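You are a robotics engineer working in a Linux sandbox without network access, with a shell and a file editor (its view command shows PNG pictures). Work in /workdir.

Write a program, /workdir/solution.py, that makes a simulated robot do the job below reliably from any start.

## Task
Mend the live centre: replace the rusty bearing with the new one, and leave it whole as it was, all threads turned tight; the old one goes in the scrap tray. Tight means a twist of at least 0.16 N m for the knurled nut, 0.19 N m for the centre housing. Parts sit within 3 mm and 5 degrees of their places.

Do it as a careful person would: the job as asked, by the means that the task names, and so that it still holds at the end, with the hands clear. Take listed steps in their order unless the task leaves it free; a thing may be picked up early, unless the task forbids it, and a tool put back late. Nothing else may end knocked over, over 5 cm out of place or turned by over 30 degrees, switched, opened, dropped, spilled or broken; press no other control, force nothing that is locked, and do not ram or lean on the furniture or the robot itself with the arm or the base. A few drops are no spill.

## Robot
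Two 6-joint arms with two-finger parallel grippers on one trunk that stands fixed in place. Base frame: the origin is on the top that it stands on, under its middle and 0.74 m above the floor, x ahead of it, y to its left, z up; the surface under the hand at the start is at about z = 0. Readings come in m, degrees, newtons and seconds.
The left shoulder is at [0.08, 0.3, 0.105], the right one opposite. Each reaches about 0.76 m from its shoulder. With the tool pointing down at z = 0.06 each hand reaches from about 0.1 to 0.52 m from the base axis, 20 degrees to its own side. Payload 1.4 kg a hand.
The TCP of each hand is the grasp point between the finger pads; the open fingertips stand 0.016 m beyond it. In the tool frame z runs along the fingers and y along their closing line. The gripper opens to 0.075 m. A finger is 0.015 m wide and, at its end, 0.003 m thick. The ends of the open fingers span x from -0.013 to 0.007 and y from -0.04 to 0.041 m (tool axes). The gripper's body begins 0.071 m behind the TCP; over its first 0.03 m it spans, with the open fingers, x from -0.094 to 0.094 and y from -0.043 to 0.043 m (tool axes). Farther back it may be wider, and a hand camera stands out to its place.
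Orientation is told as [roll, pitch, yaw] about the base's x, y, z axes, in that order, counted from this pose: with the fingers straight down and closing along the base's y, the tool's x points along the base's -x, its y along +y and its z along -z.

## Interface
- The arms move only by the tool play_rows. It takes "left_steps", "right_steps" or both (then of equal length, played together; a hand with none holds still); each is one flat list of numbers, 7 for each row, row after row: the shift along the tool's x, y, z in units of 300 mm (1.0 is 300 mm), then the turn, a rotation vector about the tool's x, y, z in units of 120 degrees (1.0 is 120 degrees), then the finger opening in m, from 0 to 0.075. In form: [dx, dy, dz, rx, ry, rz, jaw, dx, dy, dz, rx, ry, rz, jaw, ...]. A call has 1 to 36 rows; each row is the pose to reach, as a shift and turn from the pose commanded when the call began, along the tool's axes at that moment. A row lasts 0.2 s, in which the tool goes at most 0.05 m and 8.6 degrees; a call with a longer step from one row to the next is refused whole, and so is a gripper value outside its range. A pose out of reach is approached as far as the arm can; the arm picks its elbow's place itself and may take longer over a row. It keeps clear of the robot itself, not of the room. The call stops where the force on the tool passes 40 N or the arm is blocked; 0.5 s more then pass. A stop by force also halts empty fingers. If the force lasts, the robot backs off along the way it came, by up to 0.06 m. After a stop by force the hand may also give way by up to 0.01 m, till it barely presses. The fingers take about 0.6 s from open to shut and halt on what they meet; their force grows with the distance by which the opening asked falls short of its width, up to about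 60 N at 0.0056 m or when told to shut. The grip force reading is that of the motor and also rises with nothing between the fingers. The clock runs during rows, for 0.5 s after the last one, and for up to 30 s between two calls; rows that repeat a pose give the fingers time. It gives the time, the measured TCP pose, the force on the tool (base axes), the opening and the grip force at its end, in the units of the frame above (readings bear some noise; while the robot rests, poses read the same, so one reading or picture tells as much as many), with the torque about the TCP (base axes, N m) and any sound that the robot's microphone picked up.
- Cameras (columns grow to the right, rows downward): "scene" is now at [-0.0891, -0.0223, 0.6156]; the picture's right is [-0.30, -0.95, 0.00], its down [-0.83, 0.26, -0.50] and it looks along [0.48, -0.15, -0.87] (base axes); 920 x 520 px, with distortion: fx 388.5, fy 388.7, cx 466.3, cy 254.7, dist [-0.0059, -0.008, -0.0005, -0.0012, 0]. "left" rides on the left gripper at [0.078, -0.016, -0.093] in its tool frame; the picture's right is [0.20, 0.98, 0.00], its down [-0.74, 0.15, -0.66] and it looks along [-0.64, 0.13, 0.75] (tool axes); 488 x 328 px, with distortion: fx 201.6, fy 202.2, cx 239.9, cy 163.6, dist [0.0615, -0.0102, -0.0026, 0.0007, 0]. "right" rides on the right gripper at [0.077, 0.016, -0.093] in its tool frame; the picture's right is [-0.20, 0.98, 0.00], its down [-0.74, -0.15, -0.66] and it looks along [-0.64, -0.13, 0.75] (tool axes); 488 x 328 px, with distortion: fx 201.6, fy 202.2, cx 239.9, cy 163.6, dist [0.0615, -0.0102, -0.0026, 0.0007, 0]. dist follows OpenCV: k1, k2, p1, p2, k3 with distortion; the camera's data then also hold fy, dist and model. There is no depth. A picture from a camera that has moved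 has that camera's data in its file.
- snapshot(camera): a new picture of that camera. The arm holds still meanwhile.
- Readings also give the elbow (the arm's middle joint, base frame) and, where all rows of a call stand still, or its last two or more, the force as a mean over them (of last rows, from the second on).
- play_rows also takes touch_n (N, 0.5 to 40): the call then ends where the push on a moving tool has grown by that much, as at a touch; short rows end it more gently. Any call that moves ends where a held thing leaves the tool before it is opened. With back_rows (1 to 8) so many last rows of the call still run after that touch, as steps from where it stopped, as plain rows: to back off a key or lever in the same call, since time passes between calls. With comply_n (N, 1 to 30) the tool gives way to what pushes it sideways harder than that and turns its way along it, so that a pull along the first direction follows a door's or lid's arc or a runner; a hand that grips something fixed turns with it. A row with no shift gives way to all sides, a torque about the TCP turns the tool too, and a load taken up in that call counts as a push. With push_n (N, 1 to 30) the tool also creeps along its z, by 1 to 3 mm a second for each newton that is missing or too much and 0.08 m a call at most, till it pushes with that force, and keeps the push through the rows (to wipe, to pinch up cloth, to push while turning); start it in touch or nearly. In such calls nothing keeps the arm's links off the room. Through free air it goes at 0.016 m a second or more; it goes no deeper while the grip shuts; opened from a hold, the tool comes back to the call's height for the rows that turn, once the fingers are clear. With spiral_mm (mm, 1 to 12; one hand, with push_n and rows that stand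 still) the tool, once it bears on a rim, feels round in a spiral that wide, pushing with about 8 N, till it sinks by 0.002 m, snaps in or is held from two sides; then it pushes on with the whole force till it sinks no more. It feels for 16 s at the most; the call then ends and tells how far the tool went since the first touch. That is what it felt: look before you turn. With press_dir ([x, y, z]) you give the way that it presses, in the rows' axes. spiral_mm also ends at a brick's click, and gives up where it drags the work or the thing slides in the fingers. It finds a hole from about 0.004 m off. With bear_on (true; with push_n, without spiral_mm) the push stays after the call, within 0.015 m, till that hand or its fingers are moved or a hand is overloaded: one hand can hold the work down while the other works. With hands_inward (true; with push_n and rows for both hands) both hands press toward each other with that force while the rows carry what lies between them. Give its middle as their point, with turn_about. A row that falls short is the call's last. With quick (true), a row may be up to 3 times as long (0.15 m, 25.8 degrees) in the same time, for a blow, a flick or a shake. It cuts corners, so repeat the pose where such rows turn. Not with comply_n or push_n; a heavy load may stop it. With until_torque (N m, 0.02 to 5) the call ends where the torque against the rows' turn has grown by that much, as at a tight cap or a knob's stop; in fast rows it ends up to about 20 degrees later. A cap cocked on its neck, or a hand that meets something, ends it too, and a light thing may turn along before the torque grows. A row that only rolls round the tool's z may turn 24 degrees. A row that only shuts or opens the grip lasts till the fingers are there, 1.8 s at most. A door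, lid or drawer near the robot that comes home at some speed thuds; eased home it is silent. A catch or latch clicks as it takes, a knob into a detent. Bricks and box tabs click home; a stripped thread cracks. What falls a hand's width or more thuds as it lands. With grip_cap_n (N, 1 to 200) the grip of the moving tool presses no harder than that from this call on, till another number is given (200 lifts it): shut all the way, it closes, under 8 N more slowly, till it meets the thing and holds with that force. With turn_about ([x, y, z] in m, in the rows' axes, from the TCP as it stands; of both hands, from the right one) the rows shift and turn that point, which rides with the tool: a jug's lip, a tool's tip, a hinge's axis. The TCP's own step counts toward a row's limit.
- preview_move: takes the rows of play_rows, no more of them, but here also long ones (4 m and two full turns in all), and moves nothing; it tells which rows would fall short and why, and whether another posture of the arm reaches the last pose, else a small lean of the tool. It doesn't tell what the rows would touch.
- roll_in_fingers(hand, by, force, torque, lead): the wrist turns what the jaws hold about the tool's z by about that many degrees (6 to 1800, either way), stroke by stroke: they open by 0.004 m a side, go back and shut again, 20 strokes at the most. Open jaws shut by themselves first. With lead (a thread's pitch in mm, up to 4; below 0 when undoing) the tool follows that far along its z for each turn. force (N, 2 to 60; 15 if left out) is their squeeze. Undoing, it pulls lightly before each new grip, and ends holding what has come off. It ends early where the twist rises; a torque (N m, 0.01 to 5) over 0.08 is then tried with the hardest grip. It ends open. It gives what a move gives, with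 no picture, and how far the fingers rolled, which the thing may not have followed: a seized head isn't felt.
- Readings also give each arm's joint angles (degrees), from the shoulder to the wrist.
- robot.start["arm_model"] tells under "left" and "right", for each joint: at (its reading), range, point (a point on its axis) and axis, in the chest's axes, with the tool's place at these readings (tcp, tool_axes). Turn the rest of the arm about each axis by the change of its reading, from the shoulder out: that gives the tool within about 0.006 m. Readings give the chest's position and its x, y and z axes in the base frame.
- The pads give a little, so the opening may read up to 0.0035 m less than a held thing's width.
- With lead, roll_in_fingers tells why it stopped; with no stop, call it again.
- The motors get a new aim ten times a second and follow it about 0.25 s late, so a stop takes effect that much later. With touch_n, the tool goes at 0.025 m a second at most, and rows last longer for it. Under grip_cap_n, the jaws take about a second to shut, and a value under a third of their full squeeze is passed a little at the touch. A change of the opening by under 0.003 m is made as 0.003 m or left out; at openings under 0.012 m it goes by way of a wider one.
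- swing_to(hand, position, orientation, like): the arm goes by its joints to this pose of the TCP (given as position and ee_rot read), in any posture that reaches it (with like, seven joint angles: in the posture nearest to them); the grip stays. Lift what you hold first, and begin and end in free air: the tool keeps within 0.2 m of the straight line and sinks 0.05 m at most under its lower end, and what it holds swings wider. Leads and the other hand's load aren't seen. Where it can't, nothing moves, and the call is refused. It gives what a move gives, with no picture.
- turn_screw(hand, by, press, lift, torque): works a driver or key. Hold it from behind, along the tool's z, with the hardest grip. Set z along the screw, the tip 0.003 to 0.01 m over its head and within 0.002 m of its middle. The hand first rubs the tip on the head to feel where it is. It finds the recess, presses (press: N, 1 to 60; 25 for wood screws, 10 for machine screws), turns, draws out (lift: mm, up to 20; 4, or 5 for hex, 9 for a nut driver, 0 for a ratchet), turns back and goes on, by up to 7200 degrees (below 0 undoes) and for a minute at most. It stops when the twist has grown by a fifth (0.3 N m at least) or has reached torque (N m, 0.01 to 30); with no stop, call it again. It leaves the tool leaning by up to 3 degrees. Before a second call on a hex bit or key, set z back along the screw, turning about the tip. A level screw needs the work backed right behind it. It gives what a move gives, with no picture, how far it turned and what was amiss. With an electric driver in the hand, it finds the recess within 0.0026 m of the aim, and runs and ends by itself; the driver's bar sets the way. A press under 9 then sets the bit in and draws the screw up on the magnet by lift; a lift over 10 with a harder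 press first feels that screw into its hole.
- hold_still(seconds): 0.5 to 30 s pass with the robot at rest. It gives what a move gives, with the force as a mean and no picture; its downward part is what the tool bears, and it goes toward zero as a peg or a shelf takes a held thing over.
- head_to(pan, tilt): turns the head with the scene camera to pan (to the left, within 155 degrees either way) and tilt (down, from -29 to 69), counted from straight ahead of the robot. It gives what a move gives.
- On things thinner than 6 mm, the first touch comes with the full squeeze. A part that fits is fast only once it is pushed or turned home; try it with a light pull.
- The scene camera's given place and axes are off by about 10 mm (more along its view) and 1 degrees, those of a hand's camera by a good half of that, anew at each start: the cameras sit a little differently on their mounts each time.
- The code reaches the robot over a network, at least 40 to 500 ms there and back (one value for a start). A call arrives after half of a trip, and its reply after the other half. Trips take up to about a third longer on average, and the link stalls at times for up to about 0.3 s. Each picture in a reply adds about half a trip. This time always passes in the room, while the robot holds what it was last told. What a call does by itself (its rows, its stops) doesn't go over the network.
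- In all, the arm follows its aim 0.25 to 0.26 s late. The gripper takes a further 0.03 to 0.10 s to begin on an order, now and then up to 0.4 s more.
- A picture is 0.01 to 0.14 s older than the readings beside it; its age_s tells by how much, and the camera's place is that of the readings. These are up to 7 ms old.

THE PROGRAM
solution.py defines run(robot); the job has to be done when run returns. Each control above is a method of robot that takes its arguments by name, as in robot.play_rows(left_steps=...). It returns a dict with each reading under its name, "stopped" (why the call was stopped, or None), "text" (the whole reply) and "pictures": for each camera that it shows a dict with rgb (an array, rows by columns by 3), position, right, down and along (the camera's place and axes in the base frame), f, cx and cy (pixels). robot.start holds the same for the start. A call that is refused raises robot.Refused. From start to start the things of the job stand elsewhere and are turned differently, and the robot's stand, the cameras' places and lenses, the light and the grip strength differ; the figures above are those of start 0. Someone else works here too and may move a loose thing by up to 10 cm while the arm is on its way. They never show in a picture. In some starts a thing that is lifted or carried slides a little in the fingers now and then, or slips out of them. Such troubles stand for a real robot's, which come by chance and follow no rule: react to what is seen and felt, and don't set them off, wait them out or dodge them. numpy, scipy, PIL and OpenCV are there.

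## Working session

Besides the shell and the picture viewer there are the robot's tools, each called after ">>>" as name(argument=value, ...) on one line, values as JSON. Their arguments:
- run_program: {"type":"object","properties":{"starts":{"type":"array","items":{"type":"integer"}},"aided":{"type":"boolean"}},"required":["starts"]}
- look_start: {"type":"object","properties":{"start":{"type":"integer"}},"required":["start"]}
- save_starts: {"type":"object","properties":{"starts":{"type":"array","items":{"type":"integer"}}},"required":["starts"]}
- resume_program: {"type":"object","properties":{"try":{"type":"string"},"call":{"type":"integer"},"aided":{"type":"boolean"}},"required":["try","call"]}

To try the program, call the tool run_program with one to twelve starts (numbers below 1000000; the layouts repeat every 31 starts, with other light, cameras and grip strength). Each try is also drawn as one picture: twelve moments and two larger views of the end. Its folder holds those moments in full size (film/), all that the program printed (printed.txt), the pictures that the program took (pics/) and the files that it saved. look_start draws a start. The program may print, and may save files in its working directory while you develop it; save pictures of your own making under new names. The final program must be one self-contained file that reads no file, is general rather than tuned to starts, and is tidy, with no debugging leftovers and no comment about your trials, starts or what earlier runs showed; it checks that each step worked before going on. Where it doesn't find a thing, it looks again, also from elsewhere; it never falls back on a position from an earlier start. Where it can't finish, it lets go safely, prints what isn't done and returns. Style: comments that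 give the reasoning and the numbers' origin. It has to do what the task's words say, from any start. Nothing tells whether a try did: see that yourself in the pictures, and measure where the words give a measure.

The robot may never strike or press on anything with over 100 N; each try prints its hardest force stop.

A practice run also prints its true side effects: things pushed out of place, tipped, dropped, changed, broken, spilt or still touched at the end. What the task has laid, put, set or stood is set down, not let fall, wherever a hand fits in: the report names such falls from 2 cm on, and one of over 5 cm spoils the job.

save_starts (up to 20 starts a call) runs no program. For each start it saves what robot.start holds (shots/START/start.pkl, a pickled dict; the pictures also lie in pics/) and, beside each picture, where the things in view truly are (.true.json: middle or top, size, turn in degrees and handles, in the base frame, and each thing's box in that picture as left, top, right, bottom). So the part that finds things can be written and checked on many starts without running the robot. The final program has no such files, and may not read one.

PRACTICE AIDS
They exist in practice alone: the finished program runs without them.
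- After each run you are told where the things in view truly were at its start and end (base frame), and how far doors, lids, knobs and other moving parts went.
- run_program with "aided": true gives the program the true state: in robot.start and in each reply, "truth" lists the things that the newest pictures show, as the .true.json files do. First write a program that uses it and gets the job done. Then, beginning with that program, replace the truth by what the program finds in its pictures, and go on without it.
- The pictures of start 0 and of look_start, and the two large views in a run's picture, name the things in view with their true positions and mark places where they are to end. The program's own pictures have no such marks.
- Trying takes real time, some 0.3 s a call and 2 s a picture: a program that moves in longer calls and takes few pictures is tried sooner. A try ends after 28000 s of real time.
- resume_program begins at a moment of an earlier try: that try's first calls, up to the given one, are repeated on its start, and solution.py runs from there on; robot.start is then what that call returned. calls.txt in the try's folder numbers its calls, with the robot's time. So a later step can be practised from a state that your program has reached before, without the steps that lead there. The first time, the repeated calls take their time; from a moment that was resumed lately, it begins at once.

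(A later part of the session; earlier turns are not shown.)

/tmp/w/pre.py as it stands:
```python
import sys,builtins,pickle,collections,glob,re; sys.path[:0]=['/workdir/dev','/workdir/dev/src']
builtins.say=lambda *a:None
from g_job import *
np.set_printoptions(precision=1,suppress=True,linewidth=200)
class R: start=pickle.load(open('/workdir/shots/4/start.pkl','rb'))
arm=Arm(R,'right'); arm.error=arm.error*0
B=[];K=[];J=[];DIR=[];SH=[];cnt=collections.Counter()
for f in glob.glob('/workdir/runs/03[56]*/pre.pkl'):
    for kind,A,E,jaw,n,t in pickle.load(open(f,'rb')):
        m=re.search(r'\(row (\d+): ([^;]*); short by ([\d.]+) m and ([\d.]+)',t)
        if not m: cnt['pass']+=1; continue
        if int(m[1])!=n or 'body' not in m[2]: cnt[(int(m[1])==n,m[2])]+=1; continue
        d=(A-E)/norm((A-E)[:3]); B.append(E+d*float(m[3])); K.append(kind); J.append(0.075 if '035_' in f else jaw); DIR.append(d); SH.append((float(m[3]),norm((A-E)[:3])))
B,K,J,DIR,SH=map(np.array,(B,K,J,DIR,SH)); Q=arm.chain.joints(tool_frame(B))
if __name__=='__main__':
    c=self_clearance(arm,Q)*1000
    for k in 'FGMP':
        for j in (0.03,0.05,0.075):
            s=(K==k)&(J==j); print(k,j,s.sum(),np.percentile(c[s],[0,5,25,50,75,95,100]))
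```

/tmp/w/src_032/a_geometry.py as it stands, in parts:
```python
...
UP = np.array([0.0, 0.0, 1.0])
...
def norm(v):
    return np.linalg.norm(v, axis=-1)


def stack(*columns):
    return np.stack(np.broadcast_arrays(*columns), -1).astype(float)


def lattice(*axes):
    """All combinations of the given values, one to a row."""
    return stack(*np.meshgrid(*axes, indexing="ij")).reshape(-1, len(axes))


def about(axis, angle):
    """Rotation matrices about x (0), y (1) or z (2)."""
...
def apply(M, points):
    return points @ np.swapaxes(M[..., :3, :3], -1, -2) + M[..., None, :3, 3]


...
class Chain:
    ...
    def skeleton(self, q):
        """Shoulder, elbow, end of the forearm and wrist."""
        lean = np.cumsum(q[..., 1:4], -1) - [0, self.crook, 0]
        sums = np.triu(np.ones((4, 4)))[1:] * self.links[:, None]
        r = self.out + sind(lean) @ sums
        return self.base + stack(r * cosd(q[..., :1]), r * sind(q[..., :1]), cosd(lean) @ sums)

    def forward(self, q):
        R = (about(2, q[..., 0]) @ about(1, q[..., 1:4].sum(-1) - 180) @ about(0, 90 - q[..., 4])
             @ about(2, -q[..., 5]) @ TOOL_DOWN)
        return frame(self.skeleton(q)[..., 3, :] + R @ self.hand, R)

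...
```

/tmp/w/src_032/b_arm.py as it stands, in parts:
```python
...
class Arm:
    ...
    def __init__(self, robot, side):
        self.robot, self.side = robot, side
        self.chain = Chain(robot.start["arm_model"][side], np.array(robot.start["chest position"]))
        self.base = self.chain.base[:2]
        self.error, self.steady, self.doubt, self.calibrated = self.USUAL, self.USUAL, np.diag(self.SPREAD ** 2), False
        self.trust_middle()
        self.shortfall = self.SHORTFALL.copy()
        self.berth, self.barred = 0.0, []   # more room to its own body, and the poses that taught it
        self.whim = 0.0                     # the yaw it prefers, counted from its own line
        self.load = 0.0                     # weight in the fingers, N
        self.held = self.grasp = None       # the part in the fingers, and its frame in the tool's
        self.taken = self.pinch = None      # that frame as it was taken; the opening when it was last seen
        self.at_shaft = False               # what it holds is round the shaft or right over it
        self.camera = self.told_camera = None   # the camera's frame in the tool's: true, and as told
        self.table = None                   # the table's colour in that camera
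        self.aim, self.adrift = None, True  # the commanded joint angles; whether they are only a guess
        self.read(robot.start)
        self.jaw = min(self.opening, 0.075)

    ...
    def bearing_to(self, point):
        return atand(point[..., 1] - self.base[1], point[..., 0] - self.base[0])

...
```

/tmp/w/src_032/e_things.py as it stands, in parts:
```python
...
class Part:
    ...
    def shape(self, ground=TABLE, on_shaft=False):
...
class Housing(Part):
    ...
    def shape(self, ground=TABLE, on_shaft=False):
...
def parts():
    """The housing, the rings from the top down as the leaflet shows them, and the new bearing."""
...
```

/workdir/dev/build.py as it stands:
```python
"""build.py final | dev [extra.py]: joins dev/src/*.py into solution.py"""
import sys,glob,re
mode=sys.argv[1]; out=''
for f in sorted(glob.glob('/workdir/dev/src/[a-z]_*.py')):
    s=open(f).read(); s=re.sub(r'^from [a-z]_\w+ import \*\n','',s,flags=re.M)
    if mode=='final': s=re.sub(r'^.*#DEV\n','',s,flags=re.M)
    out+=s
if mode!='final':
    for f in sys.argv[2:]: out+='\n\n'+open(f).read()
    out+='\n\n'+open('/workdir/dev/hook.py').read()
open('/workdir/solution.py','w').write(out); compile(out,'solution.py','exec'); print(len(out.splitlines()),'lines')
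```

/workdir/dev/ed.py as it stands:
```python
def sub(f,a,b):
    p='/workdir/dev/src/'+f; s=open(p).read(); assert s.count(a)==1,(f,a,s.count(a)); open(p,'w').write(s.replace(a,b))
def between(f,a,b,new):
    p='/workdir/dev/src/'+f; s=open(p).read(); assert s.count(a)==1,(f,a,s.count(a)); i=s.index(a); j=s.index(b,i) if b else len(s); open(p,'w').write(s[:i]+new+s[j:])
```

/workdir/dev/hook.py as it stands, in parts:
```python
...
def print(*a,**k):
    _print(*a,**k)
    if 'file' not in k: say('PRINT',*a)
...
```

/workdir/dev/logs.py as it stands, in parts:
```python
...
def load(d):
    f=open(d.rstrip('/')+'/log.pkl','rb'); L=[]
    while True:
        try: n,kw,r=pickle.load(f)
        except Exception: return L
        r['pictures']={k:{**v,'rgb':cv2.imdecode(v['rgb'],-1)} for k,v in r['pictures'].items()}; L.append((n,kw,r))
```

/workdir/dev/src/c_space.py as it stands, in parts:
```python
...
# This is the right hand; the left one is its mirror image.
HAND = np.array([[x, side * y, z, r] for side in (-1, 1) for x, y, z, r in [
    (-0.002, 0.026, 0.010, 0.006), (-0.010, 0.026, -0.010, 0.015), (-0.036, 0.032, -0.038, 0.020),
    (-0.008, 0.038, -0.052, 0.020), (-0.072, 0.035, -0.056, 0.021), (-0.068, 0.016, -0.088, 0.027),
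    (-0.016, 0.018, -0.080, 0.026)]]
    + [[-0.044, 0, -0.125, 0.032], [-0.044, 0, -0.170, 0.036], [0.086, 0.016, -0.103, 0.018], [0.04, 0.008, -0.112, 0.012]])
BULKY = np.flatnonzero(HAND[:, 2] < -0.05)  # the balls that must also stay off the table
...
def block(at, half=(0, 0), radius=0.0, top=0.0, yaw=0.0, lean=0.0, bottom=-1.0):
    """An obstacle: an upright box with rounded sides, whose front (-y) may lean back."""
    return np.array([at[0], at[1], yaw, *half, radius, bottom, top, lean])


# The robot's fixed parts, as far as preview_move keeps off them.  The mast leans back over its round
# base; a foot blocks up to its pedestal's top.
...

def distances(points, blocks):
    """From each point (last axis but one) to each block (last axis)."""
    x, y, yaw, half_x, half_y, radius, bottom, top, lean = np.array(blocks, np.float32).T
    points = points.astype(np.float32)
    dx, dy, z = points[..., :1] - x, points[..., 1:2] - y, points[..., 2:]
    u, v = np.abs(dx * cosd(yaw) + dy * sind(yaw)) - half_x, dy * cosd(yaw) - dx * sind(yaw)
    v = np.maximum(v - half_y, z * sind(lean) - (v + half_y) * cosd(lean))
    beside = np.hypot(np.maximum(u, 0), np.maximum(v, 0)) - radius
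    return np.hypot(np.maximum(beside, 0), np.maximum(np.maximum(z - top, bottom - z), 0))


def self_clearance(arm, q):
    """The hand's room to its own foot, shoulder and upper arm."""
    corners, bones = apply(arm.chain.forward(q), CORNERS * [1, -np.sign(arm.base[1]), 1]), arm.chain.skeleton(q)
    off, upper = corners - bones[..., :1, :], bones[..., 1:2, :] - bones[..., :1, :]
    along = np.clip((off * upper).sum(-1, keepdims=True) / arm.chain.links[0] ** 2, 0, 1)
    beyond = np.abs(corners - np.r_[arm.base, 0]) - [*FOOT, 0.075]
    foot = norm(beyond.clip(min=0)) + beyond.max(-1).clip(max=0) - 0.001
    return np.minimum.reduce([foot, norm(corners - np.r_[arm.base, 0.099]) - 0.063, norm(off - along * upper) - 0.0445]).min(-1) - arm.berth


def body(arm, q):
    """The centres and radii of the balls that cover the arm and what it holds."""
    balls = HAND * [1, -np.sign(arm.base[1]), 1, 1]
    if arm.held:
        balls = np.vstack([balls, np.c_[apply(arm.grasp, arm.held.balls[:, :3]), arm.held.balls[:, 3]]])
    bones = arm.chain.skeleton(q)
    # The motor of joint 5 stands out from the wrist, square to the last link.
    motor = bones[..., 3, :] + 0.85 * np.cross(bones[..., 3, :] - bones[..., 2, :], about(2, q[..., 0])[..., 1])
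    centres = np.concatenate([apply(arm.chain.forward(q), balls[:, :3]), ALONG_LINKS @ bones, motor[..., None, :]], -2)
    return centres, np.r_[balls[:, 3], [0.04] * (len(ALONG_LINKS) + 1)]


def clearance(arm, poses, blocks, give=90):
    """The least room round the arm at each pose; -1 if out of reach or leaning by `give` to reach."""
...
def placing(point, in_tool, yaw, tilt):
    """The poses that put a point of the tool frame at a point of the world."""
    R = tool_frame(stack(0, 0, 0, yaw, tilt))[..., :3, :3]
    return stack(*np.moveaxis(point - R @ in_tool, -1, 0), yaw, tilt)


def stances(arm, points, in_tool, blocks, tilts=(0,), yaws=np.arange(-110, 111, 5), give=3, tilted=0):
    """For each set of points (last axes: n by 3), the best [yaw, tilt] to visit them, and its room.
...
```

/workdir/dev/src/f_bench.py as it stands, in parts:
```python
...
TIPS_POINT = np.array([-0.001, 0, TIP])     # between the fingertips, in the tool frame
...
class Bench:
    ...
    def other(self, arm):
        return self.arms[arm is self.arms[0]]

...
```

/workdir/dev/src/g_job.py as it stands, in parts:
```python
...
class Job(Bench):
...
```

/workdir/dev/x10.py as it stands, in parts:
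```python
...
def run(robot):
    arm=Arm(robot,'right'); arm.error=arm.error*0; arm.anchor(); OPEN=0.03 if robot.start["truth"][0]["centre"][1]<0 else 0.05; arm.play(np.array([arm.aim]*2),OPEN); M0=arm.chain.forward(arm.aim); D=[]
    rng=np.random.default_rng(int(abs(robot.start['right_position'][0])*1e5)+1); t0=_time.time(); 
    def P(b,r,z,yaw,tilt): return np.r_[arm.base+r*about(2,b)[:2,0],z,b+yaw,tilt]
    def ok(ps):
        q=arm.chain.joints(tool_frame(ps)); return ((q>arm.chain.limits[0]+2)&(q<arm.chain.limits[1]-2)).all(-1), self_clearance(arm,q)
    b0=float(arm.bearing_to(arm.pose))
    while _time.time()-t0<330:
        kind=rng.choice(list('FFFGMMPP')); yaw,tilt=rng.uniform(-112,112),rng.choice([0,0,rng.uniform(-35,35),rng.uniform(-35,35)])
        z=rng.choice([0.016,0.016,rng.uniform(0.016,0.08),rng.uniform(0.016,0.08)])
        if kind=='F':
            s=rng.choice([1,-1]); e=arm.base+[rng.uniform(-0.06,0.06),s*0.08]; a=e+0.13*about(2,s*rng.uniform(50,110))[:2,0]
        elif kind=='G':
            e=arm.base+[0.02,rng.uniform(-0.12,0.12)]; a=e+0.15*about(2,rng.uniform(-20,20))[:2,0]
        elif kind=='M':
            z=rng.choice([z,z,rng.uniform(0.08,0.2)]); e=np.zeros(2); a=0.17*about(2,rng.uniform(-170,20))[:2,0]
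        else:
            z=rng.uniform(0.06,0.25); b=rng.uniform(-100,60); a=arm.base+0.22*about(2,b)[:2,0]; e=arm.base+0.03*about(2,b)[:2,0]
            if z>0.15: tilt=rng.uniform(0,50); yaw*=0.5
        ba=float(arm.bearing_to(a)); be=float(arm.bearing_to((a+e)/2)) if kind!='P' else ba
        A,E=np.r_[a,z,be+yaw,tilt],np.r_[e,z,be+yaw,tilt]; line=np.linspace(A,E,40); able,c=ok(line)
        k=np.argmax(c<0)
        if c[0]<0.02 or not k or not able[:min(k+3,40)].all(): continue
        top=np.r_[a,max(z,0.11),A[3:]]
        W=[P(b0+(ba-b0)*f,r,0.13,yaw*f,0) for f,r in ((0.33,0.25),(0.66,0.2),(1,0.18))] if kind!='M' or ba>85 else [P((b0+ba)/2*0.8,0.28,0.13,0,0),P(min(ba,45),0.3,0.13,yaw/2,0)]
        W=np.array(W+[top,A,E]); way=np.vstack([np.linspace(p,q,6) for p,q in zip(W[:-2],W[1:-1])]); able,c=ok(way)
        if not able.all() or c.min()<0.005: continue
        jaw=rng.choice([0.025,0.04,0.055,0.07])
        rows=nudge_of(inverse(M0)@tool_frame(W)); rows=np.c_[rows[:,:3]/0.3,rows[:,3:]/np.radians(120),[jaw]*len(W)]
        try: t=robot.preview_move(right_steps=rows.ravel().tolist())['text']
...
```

View /workdir/runs/038_start4/pics/000_scene.png

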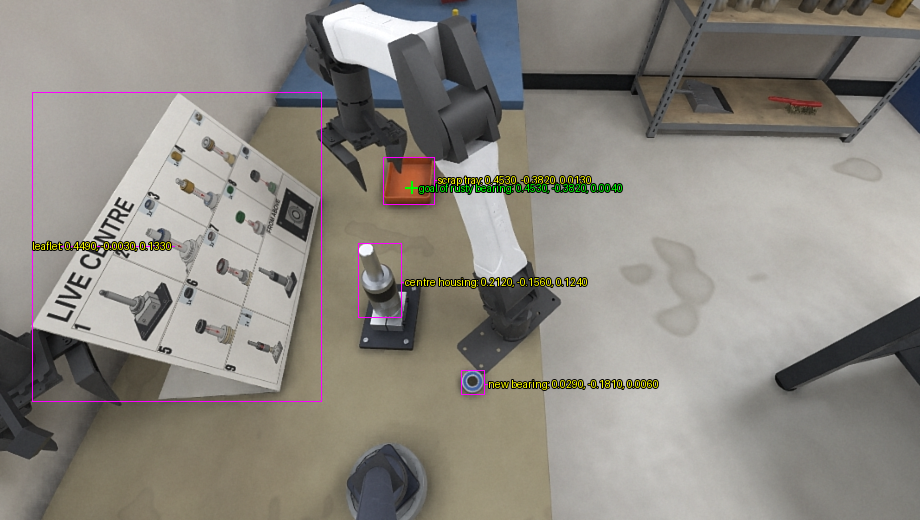

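View /workdir/runs/037_start61/film.png

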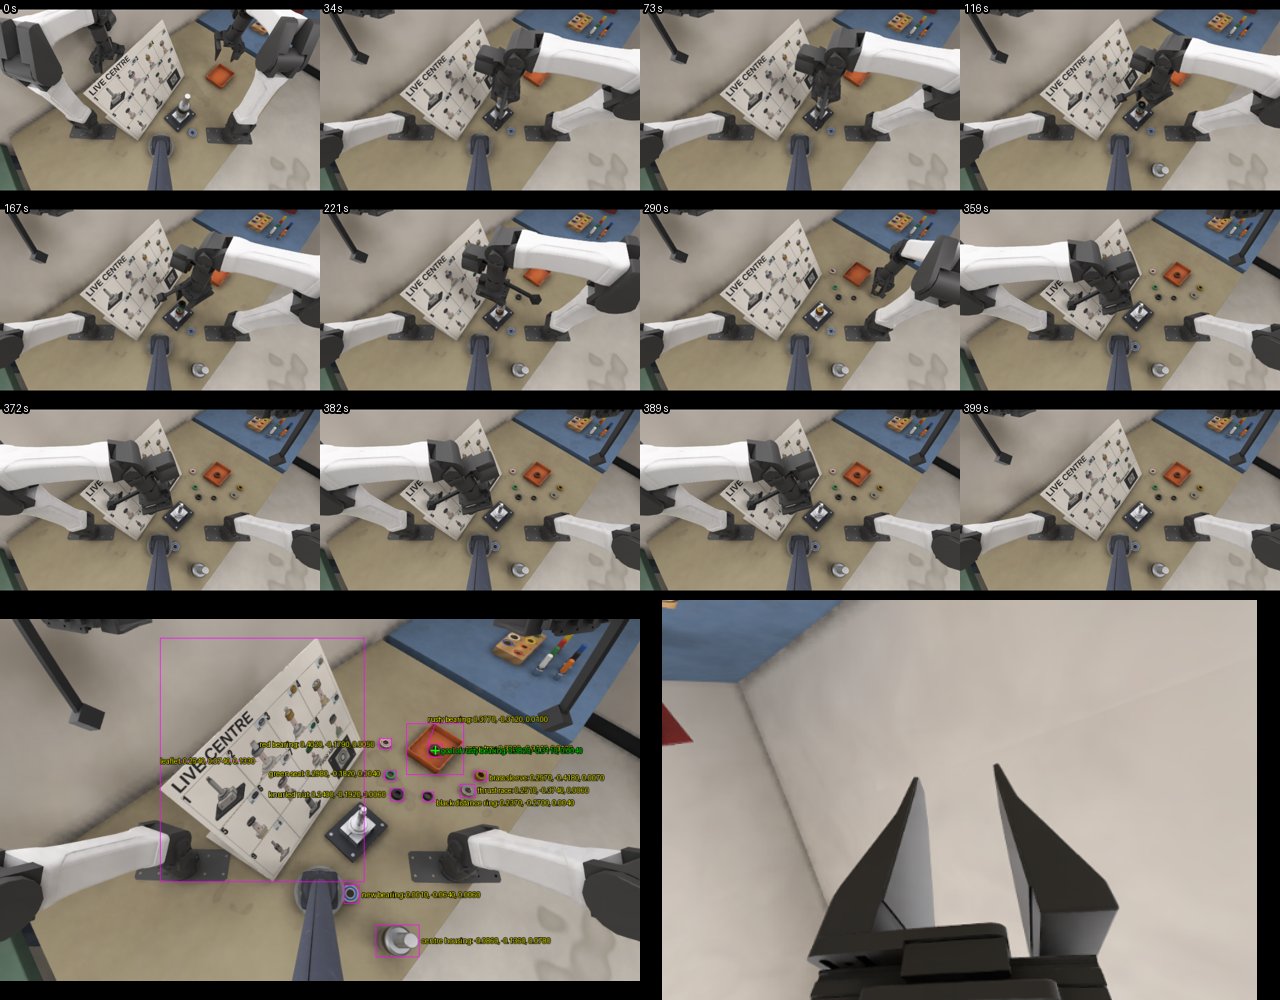

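```bash
cd /workdir; sed -e 's/OPEN=0.03 if robot.start\["truth"\]\[0\]\["centre"\]\[1\]<0 else 0.05/OPEN=0.0/' -e "s/list('FFFGMMPP')/list('FFFGMMMP')/" -e 's/rng.choice(\[0,0,rng.uniform(-35,35),rng.uniform(-35,35)\])/rng.choice([0,rng.uniform(-35,45),rng.uniform(-35,45)])/' -e 's/z=rng.choice(\[0.016,0.016,rng.uniform(0.016,0.08),rng.uniform(0.016,0.08)\])/z=rng.choice([0.016,0.016,rng.uniform(0.016,0.05)])/' -e 's/z=rng.choice(\[z,z,rng.uniform(0.08,0.2)\]); //' -e 's/k=np.argmax(c<0)/k=np.argmax(c<-0.015) if kind!="M" else 30/' -e 's/<330/<280/' dev/x10.py > dev/x11.py; python3 dev/build.py dev dev/x11.py; diff dev/x10.py dev/x11.py | grep '^>'
```

```text
1932 lines
>     arm=Arm(robot,'right'); arm.error=arm.error*0; arm.anchor(); OPEN=0.0; arm.play(np.array([arm.aim]*2),OPEN); M0=arm.chain.forward(arm.aim); D=[]
>     while _time.time()-t0<280:
>         kind=rng.choice(list('FFFGMMMP')); yaw,tilt=rng.uniform(-112,112),rng.choice([0,rng.uniform(-35,45),rng.uniform(-35,45)])
>         z=rng.choice([0.016,0.016,rng.uniform(0.016,0.05)])
>             e=np.zeros(2); a=0.17*about(2,rng.uniform(-170,20))[:2,0]
>         k=np.argmax(c<-0.015) if kind!="M" else 30
```

>>> run_program(starts=[4,9], aided=true)

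```text
start 4: the program ran to its end; ended at 133 s after 494 calls; force stops 0; side effects: none; picture: runs/039_start4/film.png
truly, at the start (base frame, m): new bearing middle [0.029, -0.181, 0.006], turned 107.0 degrees; centre housing middle [0.212, -0.156, 0.124], turned -45.0 degrees; scrap top [0.453, -0.382, 0.004], turned -43.0 degrees; scrap tray middle [0.453, -0.382, 0.013], turned -43.0 degrees; leaflet middle [0.449, -0.003, 0.133], turned -39.0 degrees
truly, at the end (base frame, m): new bearing middle [0.029, -0.181, 0.006], turned 107.0 degrees; centre housing middle [0.212, -0.156, 0.124], turned -45.0 degrees; scrap top [0.453, -0.382, 0.004], turned -43.0 degrees; scrap tray middle [0.453, -0.382, 0.013], turned -43.0 degrees; leaflet middle [0.449, -0.003, 0.133], turned -39.0 degrees

start 9: the program ran to its end; ended at 169 s after 416 calls; force stops 0; side effects: none; picture: runs/039_start9/film.png
truly, at the start (base frame, m): new bearing middle [0.135, 0.129, 0.006], turned 16.0 degrees; centre housing middle [0.19, -0.06, 0.124], turned -90.0 degrees; scrap tray middle [0.2, -0.39, 0.013], turned -88.0 degrees; leaflet middle [0.419, -0.011, 0.133], turned -94.0 degrees
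truly, at the end (base frame, m): new bearing middle [0.135, 0.129, 0.006], turned 16.0 degrees; centre housing middle [0.19, -0.06, 0.124], turned -90.0 degrees; scrap tray middle [0.2, -0.39, 0.013], turned -88.0 degrees; leaflet middle [0.419, -0.011, 0.133], turned -94.0 degrees
```

```bash
cd /workdir; sed -i "s/03\[56\]\*/03[569]*/" /tmp/w/pre.py; cat > /tmp/w/fitd.py <<'E'
import sys; sys.path.insert(0,'/tmp/w')
from pre import *
print(cnt)
chain=arm.chain; T=chain.forward(Q); bones=chain.skeleton(Q); N=len(Q)
for k in 'FGMP': print(k,[((K==k)&(J==j)).sum() for j in (0,0.03,0.05,0.075)])
def sbox(p,half):
    d=np.abs(p)-half; return norm(np.maximum(d,0))+np.minimum(d.max(-1),0)
upper=bones[:,1:2]-bones[:,:1]
def obst(P,o):
    off=P-bones[:,:1]; along=np.clip((off*upper).sum(-1,keepdims=True)/chain.links[0]**2,0,1)
    r=norm(P[...,:2]); disc=stack(r-o[5],P[...,2]-o[6]); disc=norm(disc.clip(min=0))+disc.max(-1).clip(max=0)
    ax=np.array([-np.sin(o[8]*5),0,np.cos(o[8]*5)]); d=P-[o[7],0,0]; al=(d@ax).clip(min=0); col=norm(d-al[...,None]*ax)-o[9]
    return np.stack([sbox(P-np.r_[arm.base,-0.1],[0.035,0.1,o[0]+0.1])-o[1], norm(P-np.r_[arm.base,o[2]])-o[3], norm(off-along*upper)-o[4],disc,col],-1)
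def pts(F,S): return apply(T,np.concatenate([(F[None]+np.outer(J/2,[0,1,0])[:,None])*[1,s,1] for s in (1,-1)]+[np.broadcast_to(S,(N,len(S),3))],1))
def fit(F,S,o,sched):
    nf=len(F)
    for tau,it in sched:
        for _ in range(it):
            P=pts(F,S); d=obst(P,o); m=d.min((1,2)); w=np.exp(-(d-m[:,None,None])/tau); w/=w.sum((1,2),keepdims=True); res=(w*d).sum((1,2))
            G=np.stack([((obst(pts(F+e,S+e),o)-d)*w).sum(2)/1e-5 for e in np.eye(3)*1e-5],-1)
            JO=np.stack([((obst(P,o+e)-d)*w).sum((1,2))/1e-5 for e in np.eye(len(o))*1e-5],1)
            Jm=np.c_[(G[:,:nf]+G[:,nf:2*nf]).reshape(N,-1),G[:,2*nf:].reshape(N,-1),JO]; W=1/(1+(res/0.006)**2)*np.where(res>0,2,1)
            st=-np.linalg.solve(Jm.T*W@Jm+2.0*np.eye(Jm.shape[1]),Jm.T@(W*res)).clip(-0.003,0.003)
            F=F+st[:nf*3].reshape(-1,3); S=S+st[nf*3:-len(o)].reshape(-1,3); o=o+st[-len(o):]
    return F,S,o
if __name__=='__main__':
  best=None; rng=np.random.default_rng(int(sys.argv[1]))
  for k in range(3):
    F=np.array([(12,5,5),(-8,10,5),(-30,22,-28),(10,20,-32),(10,30,-60),(-31,34,-60),(-89,38,-60),(-55,20,-35)])/1000
    S=np.array([(-100,35,-85),(-100,-35,-85),(111,12,-139),(95,40,-121),(87,1,-112),(15,45,-80),(15,-45,-80)])/1000
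    F,S,o=fit(F+rng.normal(size=F.shape)*0.003,S+rng.normal(size=S.shape)*0.004,np.array([0.075,0.001,0.099,0.063,0.0445,0.062,0.04,0.02,0.05,0.045]),((0.001,20),(0.0004,25)))
    d=obst(pts(F,S),o); m=d.min((1,2))*1000; cost=np.mean(np.log1p((m/6)**2)*np.where(m>0,2,1)); print(cost)
    if best is None or cost<best[0]: best=cost,F,S,o,d,m
  cost,F,S,o,d,m=best
  for kind in 'FGMP':
    for j in (0,0.05): print(kind,j,np.percentile(m[(K==kind)&(J==j)],[0,1,5,25,50,75,95,99,100]))
  c=np.bincount(d.min(2).argmin(1),minlength=d.shape[1]); nf=len(F); print(np.c_[F*1000,c[:nf]+c[nf:2*nf]]); print(np.c_[S*1000,c[2*nf:]]); print(o*1000,np.bincount(d.min(1).argmin(1)))
E
(python3 /tmp/w/fitd.py 0 > /tmp/w/f0.txt & python3 /tmp/w/fitd.py 1 > /tmp/w/f1.txt; wait); cat /tmp/w/f0.txt; tail -26 /tmp/w/f1.txt
```

```text
Counter({(False, 'joint 6 at its end (1 is at the shoulder)'): 234, (False, "the arm would meet the robot's body"): 142, 'pass': 30, (True, 'joint 4 at its end (1 is at the shoulder)'): 3, (True, 'joint 1 at its end (1 is at the shoulder)'): 1, (False, 'joint 4, 6 at its end (1 is at the shoulder)'): 1})
F [np.int64(357), np.int64(295), np.int64(255), np.int64(878)]
G [np.int64(105), np.int64(142), np.int64(119), np.int64(401)]
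M [np.int64(169), np.int64(121), np.int64(91), np.int64(330)]
P [np.int64(41), np.int64(92), np.int64(71), np.int64(309)]
0.28526184986239755
0.2860800131648375
0.2852587214269643
F 0 [-11.   -9.3  -6.1  -2.4  -0.3   0.4   3.1   5.8   8. ]
F 0.05 [-9.2 -8.3 -5.7 -2.  -0.3  1.   4.4  7.   9.9]
G 0 [-6.9 -6.5 -4.  -2.2 -0.6  1.2  5.9  8.7 14.2]
G 0.05 [-7.  -5.6 -4.3 -2.2 -0.3  0.6  3.6  5.   5.2]
M 0 [-17.7 -14.8  -8.8  -3.   -0.5   1.6   8.9  17.9  25.7]
M 0.05 [-17.1 -13.2 -10.1  -3.6  -1.7   0.7   5.7  10.2  19.9]
P 0 [-12.1 -11.2  -7.1  -3.8  -1.4  -0.1   1.3   2.1   2.6]
P 0.05 [-8.1 -8.  -6.2 -3.2 -1.5  0.7  1.9  2.5  2.8]
[[ 15.2   5.2  -4.6 505. ]
 [ -0.3  15.7  -5.  312. ]
 [-28.8  23.3 -34.8 170. ]
 [  9.   21.  -35.  461. ]
 [  8.6  31.2 -60.6 778. ]
 [-32.1  35.3 -60.9 199. ]
 [-90.9  38.2 -61.2 122. ]
 [-54.1  15.3 -11.1  84. ]]
[[-103.1   32.2  -66.    71. ]
 [-110.5  -18.4  -80.1   64. ]
 [ 109.5   13.4 -133.6  323. ]
 [  95.4   37.7 -119.   388. ]
 [  87.9    4.2 -109.9  189. ]
 [  -3.9   45.9  -73.8   47. ]
 [   3.3  -48.9  -77.1   63. ]]
[75.6  1.3 99.1 64.1 45.  50.2 51.5 33.2 75.3 28.1] [1467  614  985  136  574]
0.28607074106266506
0.2852853192795618
F 0 [-11.1  -9.4  -6.1  -2.6  -0.3   0.4   3.    5.8   7.9]
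F 0.05 [-9.2 -8.3 -5.5 -2.  -0.3  1.   4.4  7.1  9.9]
G 0 [-6.9 -6.5 -4.1 -2.2 -0.6  1.2  5.9  8.6 14.2]
G 0.05 [-7.1 -5.7 -4.3 -2.2 -0.3  0.6  3.6  5.   5.2]
M 0 [-17.7 -14.8  -8.8  -3.   -0.6   1.6   8.8  17.9  25.7]
M 0.05 [-17.1 -13.2 -10.1  -3.6  -1.8   0.7   5.8  10.2  19.9]
P 0 [-12.1 -11.2  -7.   -3.9  -1.4  -0.    1.3   2.1   2.7]
P 0.05 [-8.  -8.  -6.2 -3.1 -1.5  0.7  2.   2.6  2.9]
[[ 15.2   5.1  -4.1 498. ]
 [ -0.3  15.7  -5.1 310. ]
 [-28.8  23.3 -34.8 171. ]
 [  9.1  20.9 -34.8 467. ]
 [  8.6  31.2 -60.7 781. ]
 [-32.1  35.4 -61.  200. ]
 [-90.9  38.2 -61.3 121. ]
 [-54.1  15.3 -11.   84. ]]
[[-103.1   32.2  -66.    71. ]
 [-110.5  -18.4  -80.1   64. ]
 [ 109.5   13.4 -133.6  323. ]
 [  95.5   37.7 -119.1  388. ]
 [  88.     4.4 -109.8  188. ]
 [  -3.9   46.   -73.9   47. ]
 [   3.3  -48.9  -77.1   63. ]]
[75.7  1.3 99.3 64.1 44.9 50.2 51.4 33.2 75.2 28.1] [1467  631  968  135  575]
```

```bash
cd /workdir; cp -r dev/src /tmp/w/src_037; cat > /tmp/w/e40.py <<'E'
import sys; sys.path.insert(0,'/workdir/dev'); from ed import *
between('c_space.py',"# The robot's fixed parts, as far","def distances(",'''# The robot's fixed parts.  The mast leans back over its round base; a foot blocks up to its pedestal's top.
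MAST = [block((0, 0), radius=0.05, top=0.051), block((-0.054, 0), (0, 0.088), 0.028, 0.8, 90, 21.5)]
FOOT, FOOT_TOP = (0.035, 0.100), 0.058
# The robot keeps wider of itself than the balls would.  To about 5 mm, preview_move keeps these corners
# of the shut fingers, the gripper and the camera out of the shapes in self_clearance.
CORNERS = np.array([[x, side * y, z] for side in (-1, 1) for x, y, z in [
    (15, 5, -5), (0, 16, -5), (-54, 15, -11), (9, 21, -35), (-29, 23, -35), (9, 31, -61), (-32, 35, -61), (-91, 38, -61)]]
    + [[-103, 32, -66], [-110, -18, -80], [0, 47, -75], [0, -47, -75], [110, 13, -134], [95, 38, -119], [88, 4, -110]]) / 1000
USUAL_SPAN = 0.053                          # the opening that is reckoned with, unless it is known to be less


''')
between('c_space.py',"def self_clearance(","def body(",'''def spread(arm, points, fingers, by):
    """This arm's own set of points of the right hand, with the first ones moved apart by so much."""
    points = points.copy()
    points[:fingers, 1] += np.sign(points[:fingers, 1]) * by / 2
    points[:, 1] *= -np.sign(arm.base[1])
    return points


def self_clearance(arm, q):
    """The hand's room to the mast, the feet, the shoulders and its own upper arm."""
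    corners, bones = apply(arm.chain.forward(q), spread(arm, CORNERS, 16, arm.span)), arm.chain.skeleton(q)
    off, upper = corners - bones[..., :1, :], bones[..., 1:2, :] - bones[..., :1, :]
    along = np.clip((off * upper).sum(-1, keepdims=True) / arm.chain.links[0] ** 2, 0, 1)
    from_foot = stack(corners[..., 0], np.abs(corners[..., 1]), corners[..., 2]) - np.r_[np.abs(arm.base), 0]
    beyond = np.abs(from_foot) - [*FOOT, 0.076]
    return np.minimum.reduce([norm(beyond.clip(min=0)) + beyond.max(-1).clip(max=0) - 0.001, norm(from_foot - 0.099 * UP) - 0.064,
                              norm(off - along * upper) - 0.045, distances(corners, MAST).min(-1)]).min(-1) - arm.berth


''')
sub('c_space.py',"    balls = HAND * [1, -np.sign(arm.base[1]), 1, 1]\n","    balls = spread(arm, HAND, 10, arm.span - USUAL_SPAN)\n")
sub('c_space.py','''HAND = np.array([[x, side * y, z, r] for side in (-1, 1) for x, y, z, r in [
    (-0.002, 0.026, 0.010, 0.006), (-0.010, 0.026, -0.010, 0.015), (-0.036, 0.032, -0.038, 0.020),
    (-0.008, 0.038, -0.052, 0.020), (-0.072, 0.035, -0.056, 0.021), (-0.068, 0.016, -0.088, 0.027),
    (-0.016, 0.018, -0.080, 0.026)]]
''','''HAND = np.array([[x, side * y, z, r] for x, y, z, r in [
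    (-0.002, 0.026, 0.010, 0.006), (-0.010, 0.026, -0.010, 0.015), (-0.036, 0.032, -0.038, 0.020),
    (-0.008, 0.038, -0.052, 0.020), (-0.072, 0.035, -0.056, 0.021), (-0.068, 0.016, -0.088, 0.027),
    (-0.016, 0.018, -0.080, 0.026)] for side in (-1, 1)]
''')
sub('b_arm.py',"        self.whim = 0.0 ","        self.span = 0.053\n        self.whim = 0.0 ")
E
python3 /tmp/w/e40.py; cat dev/ed.py; cat > /tmp/w/reach2.py <<'E'
import sys,pickle,builtins; sys.path[:0]=['/workdir/dev','/workdir/dev/src']
builtins.say=lambda *a:None
from g_job import *
class R: start=pickle.load(open('/workdir/shots/4/start.pkl','rb'))
J=Job(R); J.fixture=np.array([2,0,0,0.]); J.leaflet=np.array([3,0,0,0.]); J.wall=block((5,5))
for p in J.parts: p.mounted=False
xs=np.arange(-0.105,0.22,0.015); ys=np.arange(-0.33,0.01,0.015)
P=lattice(xs,ys,[0])
def blocks(arm):
    b=J.blocks(arm); del b[4]; other=J.other(arm); return b+[block(other.base-[0.06,0],(0.06,0),0.045,0.7,bottom=0.1)]
def grasp(arm,c,tilts,yaws,span):
    arm.span=span; return stances(arm,c[:,None]+np.outer([0.002,0.03],UP),TIPS_POINT,blocks(arm),tilts=tilts,yaws=yaws)[:,2]
def push(arm,c,tilts,yaws):
    arm.span=0; yaw,tilt,s=lattice(yaws,tilts,[-1,1]).T; ab=arm.bearing_to(c)[:,None]+yaw; d=about(2,ab)[...,1]*s[:,None]
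    pts=c[:,None,None]+d[:,:,None]*np.array([-0.028,-0.028,0.01])[:,None]+np.outer([0.003,0.025,0.003],UP)
    return clearance(arm,placing(pts,TIPS_POINT,ab[...,None],tilt[:,None]),blocks(arm),3).min(-1).max(-1)
T=(0,-10,10,-20,20,-30,30,-34,40,46); Y=np.arange(-115,116,10)
for name,f in [('grasp 53',lambda a,c:grasp(a,c,T,Y,0.053)),('grasp 45',lambda a,c:grasp(a,c,T,Y,0.045)),('push',lambda a,c:push(a,c,T,Y))]:
    r=np.array([np.concatenate([f(arm,c) for c in np.array_split(P,30)]) for arm in J.arms]).reshape(2,len(xs),len(ys))
    print(name); print('      '+''.join(f'{y*100:4.0f}' for y in ys[::-1]))
    for i in range(len(xs))[::-1]:
        print(f'{xs[i]*100:5.1f} '+''.join(('   .' if r[1,i,j]>0.008 else '   L' if r[0,i,j]>0.008 else f'{max(r[:,i,j].max()*1000,-99):4.0f}') for j in range(len(ys))[::-1]))
E
python3 /tmp/w/reach2.py
```

```text
def sub(f,a,b):
    p='/workdir/dev/src/'+f; s=open(p).read(); assert s.count(a)==1,(f,a,s.count(a)); open(p,'w').write(s.replace(a,b))
def between(f,a,b,new):
    p='/workdir/dev/src/'+f; s=open(p).read(); assert s.count(a)==1,(f,a,s.count(a)); i=s.index(a); j=s.index(b,i) if b else len(s); open(p,'w').write(s[:i]+new+s[j:])
grasp 53
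         0  -1  -3  -4  -6  -7  -9 -10 -12 -13 -15 -16 -18 -19 -21 -22 -24 -25 -27 -28 -30 -32 -33
 21.0    .   .   .   .   .   .   .   .   .   .   .   .   .   .   .   .   .   .   .   .   .   .   .
 19.5    .   .   .   .   .   .   .   .   .   .   .   .   .   .   .   .   .   .   .   .   .   .   .
 18.0    .   .   .   .   .   .   .   .   .   .   .   .   .   .   .   .   .   .   .   .   .   .   .
 16.5    .   .   .   .   .   .   .   .   .   .   .   .   .   .   .   .   .   .   .   .   .   .   .
 15.0    .   .   .   .   .   .   .   .   .   .   .   .   .   .   .   .   .   .   .   .   .   .   .
 13.5    .   .   .   .   .   .   .   .   .   .   .   .   .   .   .   .   .   .   8   6   5   6   7
 12.0    .   .   .   .   .   .   .   .   .   .   .   .   .   .   .   .   7   5   1  -3  -4  -4  -4
 10.5    .   .   .   .   .   .   .   .   .   .   .   .   .   .   .   6   1  -2  -7 -12 -16 -19 -17
  9.0    .   .   .   .   .   .   .   .   .   .   .   .   .   .   6  -5  -9 -11 -14 -21 -29 -28 -28
  7.5    .   .   .   .   .   .   .   .   .   .   .   .   8   1  -2  -6 -15 -18 -19 -26 -26 -22 -18
  6.0    4   7   8   .   .   .   .   .   .   .   .   .   3  -0  -7 -15 -15 -15 -21 -23 -27 -22 -21
  4.5   -4  -6  -0   8   .   .   .   .   .   .   .   .   7  -3  -6 -15 -15 -19 -21 -22 -26 -27 -18
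  3.0   -8  -8  -6   2   6   7   .   .   .   .   .   .   2   2  -3 -13 -18 -21 -30 -29 -30 -21 -26
  1.5  -15 -15 -13  -5   4   8   .   .   .   .   .   .   .   7   0  -7 -17 -17 -17 -19 -14 -12 -16
  0.0  -15 -15 -15  -3   4   .   .   .   .   .   .   .   .   .   .  -0  -4  -5  -4  -4  -4  -3  -3
 -1.5  -18 -15 -15  -6   4   .   .   .   .   .   .   .   .   .   .   7   5   7   7   6   5   6   5
 -3.0  -19 -15 -15  -5   4   .   .   .   .   .   .   .   .   .   .   .   .   .   .   .   .   .   8
 -4.5  -20 -17 -15  -4   4   .   .   .   .   .   .   .   .   .   .   .   .   .   .   .   .   .   .
 -6.0  -20 -18 -13  -2   5   .   .   .   .   .   .   .   .   .   .   .   .   .   .   .   .   .   .
 -7.5  -20 -20 -12  -1   7   .   .   .   .   .   .   .   .   .   .   .   .   .   .   .   .   .   .
 -9.0  -21 -20 -11  -0   8   .   .   .   .   .   .   .   .   .   .   .   .   .   .   .   .   .   .
-10.5  -20 -18 -12   0   8   .   .   .   .   .   .   .   .   .   .   .   .   .   .   .   .   .   .
grasp 45
         0  -1  -3  -4  -6  -7  -9 -10 -12 -13 -15 -16 -18 -19 -21 -22 -24 -25 -27 -28 -30 -32 -33
 21.0    .   .   .   .   .   .   .   .   .   .   .   .   .   .   .   .   .   .   .   .   .   .   .
 19.5    .   .   .   .   .   .   .   .   .   .   .   .   .   .   .   .   .   .   .   .   .   .   .
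 18.0    .   .   .   .   .   .   .   .   .   .   .   .   .   .   .   .   .   .   .   .   .   .   .
 16.5    .   .   .   .   .   .   .   .   .   .   .   .   .   .   .   .   .   .   .   .   .   .   .
 15.0    .   .   .   .   .   .   .   .   .   .   .   .   .   .   .   .   .   .   .   .   .   .   .
 13.5    .   .   .   .   .   .   .   .   .   .   .   .   .   .   .   .   .   .   8   7   6   7   7
 12.0    .   .   .   .   .   .   .   .   .   .   .   .   .   .   .   .   .   6   1  -2  -3  -4  -4
 10.5    .   .   .   .   .   .   .   .   .   .   .   .   .   .   7   4   2  -1  -7 -11 -14 -16 -17
  9.0    .   .   .   .   .   .   .   .   .   .   .   .   .   7   3  -6  -8 -10 -14 -21 -29 -28 -31
  7.5    .   .   .   .   .   .   .   .   .   .   .   .   8   1  -6  -9 -15 -18 -19 -28 -27 -24 -22
  6.0    2   5   8   .   .   .   .   .   .   .   .   .   7   0  -9 -15 -16 -19 -19 -23 -27 -23 -23
  4.5   -6  -6  -1   7   .   .   .   .   .   .   .   .   7  -3  -7 -15 -16 -23 -22 -24 -27 -29 -20
  3.0  -15  -9  -6   3   5   L   .   .   .   .   .   .   2   2  -3 -12 -18 -21 -30 -29 -28 -21 -30
  1.5  -15 -15 -15  -5   4   7   .   .   .   .   .   .   .   7   0  -5 -14 -17 -17 -15 -14 -12 -16
  0.0  -15 -15 -15  -4   4   .   .   .   .   .   .   .   .   .   .   0  -4  -5  -4  -4  -3  -2  -1
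 -1.5  -18 -15 -15  -6   3   .   .   .   .   .   .   .   .   .   .   7   8   7   8   8   6   8   6
 -3.0  -19 -15 -14  -2   6   .   .   .   .   .   .   .   .   .   .   .   .   .   .   .   .   .   .
 -4.5  -20 -16 -12  -1   7   .   .   .   .   .   .   .   .   .   .   .   .   .   .   .   .   .   .
 -6.0  -20 -18 -11   0   8   .   .   .   .   .   .   .   .   .   .   .   .   .   .   .   .   .   .
 -7.5  -20 -18 -10   0   8   .   .   .   .   .   .   .   .   .   .   .   .   .   .   .   .   .   .
 -9.0  -21 -20 -11   0   8   .   .   .   .   .   .   .   .   .   .   .   .   .   .   .   .   .   .
-10.5  -20 -18 -12   0   8   .   .   .   .   .   .   .   .   .   .   .   .   .   .   .   .   .   .
push
         0  -1  -3  -4  -6  -7  -9 -10 -12 -13 -15 -16 -18 -19 -21 -22 -24 -25 -27 -28 -30 -32 -33
 21.0    .   .   .   .   .   .   .   .   .   .   .   .   .   .   .   .   .   .   .   .   .   .   .
 19.5    .   .   .   .   .   .   .   .   .   .   .   .   .   .   .   .   .   .   .   .   .   .   .
 18.0    .   .   .   .   .   .   .   .   .   .   .   .   .   .   .   .   .   .   .   .   .   .   .
 16.5    .   .   .   .   .   .   .   .   .   .   .   .   .   .   .   .   .   .   .   .   .   .   .
 15.0    .   .   .   .   .   .   .   .   .   .   .   .   .   .   .   .   .   .   .   .   .   .   .
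 13.5    .   .   .   .   .   .   .   .   .   .   .   .   .   .   .   .   .   .   .   .   7   6   5
 12.0    .   .   .   .   .   .   .   .   .   .   .   .   .   .   .   .   .   7   2  -1  -2  -5  -5
 10.5    .   .   .   .   .   .   .   .   .   .   .   .   .   .   8   4   5   0  -5 -10 -13 -16 -18
  9.0    .   .   .   .   .   .   .   .   .   .   .   .   .   6  -3  -6  -8 -10 -14 -19 -23 -21 -22
  7.5    .   .   .   .   .   .   .   .   .   .   .   .   .   2  -9 -17 -18 -22 -23 -27 -30 -28 -27
  6.0   -0   4   L   .   .   .   .   .   .   .   .   .   .  -1 -13 -17 -24 -29 -29 -31 -31 -30 -30
  4.5   -6  -6   0   6   .   .   .   .   .   .   .   .   .  -4 -14 -17 -19 -24 -29 -30 -32 -30 -28
  3.0  -15  -9  -6   0   7   .   .   .   .   .   .   .   7  -4  -7 -13 -17 -23 -24 -24 -22 -19 -17
  1.5  -15 -15 -10  -6   5   L   .   .   .   .   .   .   .   4   0  -4 -11 -15 -17 -16 -13 -10  -7
  0.0  -18 -15 -15  -7   5   L   .   .   .   .   .   .   .   .   .   2  -1  -4  -4  -5  -2  -1   2
 -1.5  -18 -15 -12  -4   5   .   .   .   .   .   .   .   .   .   .   8   6   6   5   6   8   .   .
 -3.0  -20 -15 -14  -1   8   .   .   .   .   .   .   .   .   .   .   .   .   .   .   .   .   .   .
 -4.5  -20 -18 -14   0   .   .   .   .   .   .   .   .   .   .   .   .   .   .   .   .   .   .   .
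 -6.0  -20 -18 -15   0   8   .   .   .   .   .   .   .   .   .   .   .   .   .   .   .   .   .   .
 -7.5  -20 -18 -14   0   7   .   .   .   .   .   .   .   .   .   .   .   .   .   .   .   .   .   .
 -9.0  -20 -18 -14   0   .   .   .   .   .   .   .   .   .   .   .   .   .   .   .   .   .   .   .
-10.5  -20 -18 -14   0   .   .   .   .   .   .   .   .   .   .   .   .   .   .   .   .   .   .   .
```

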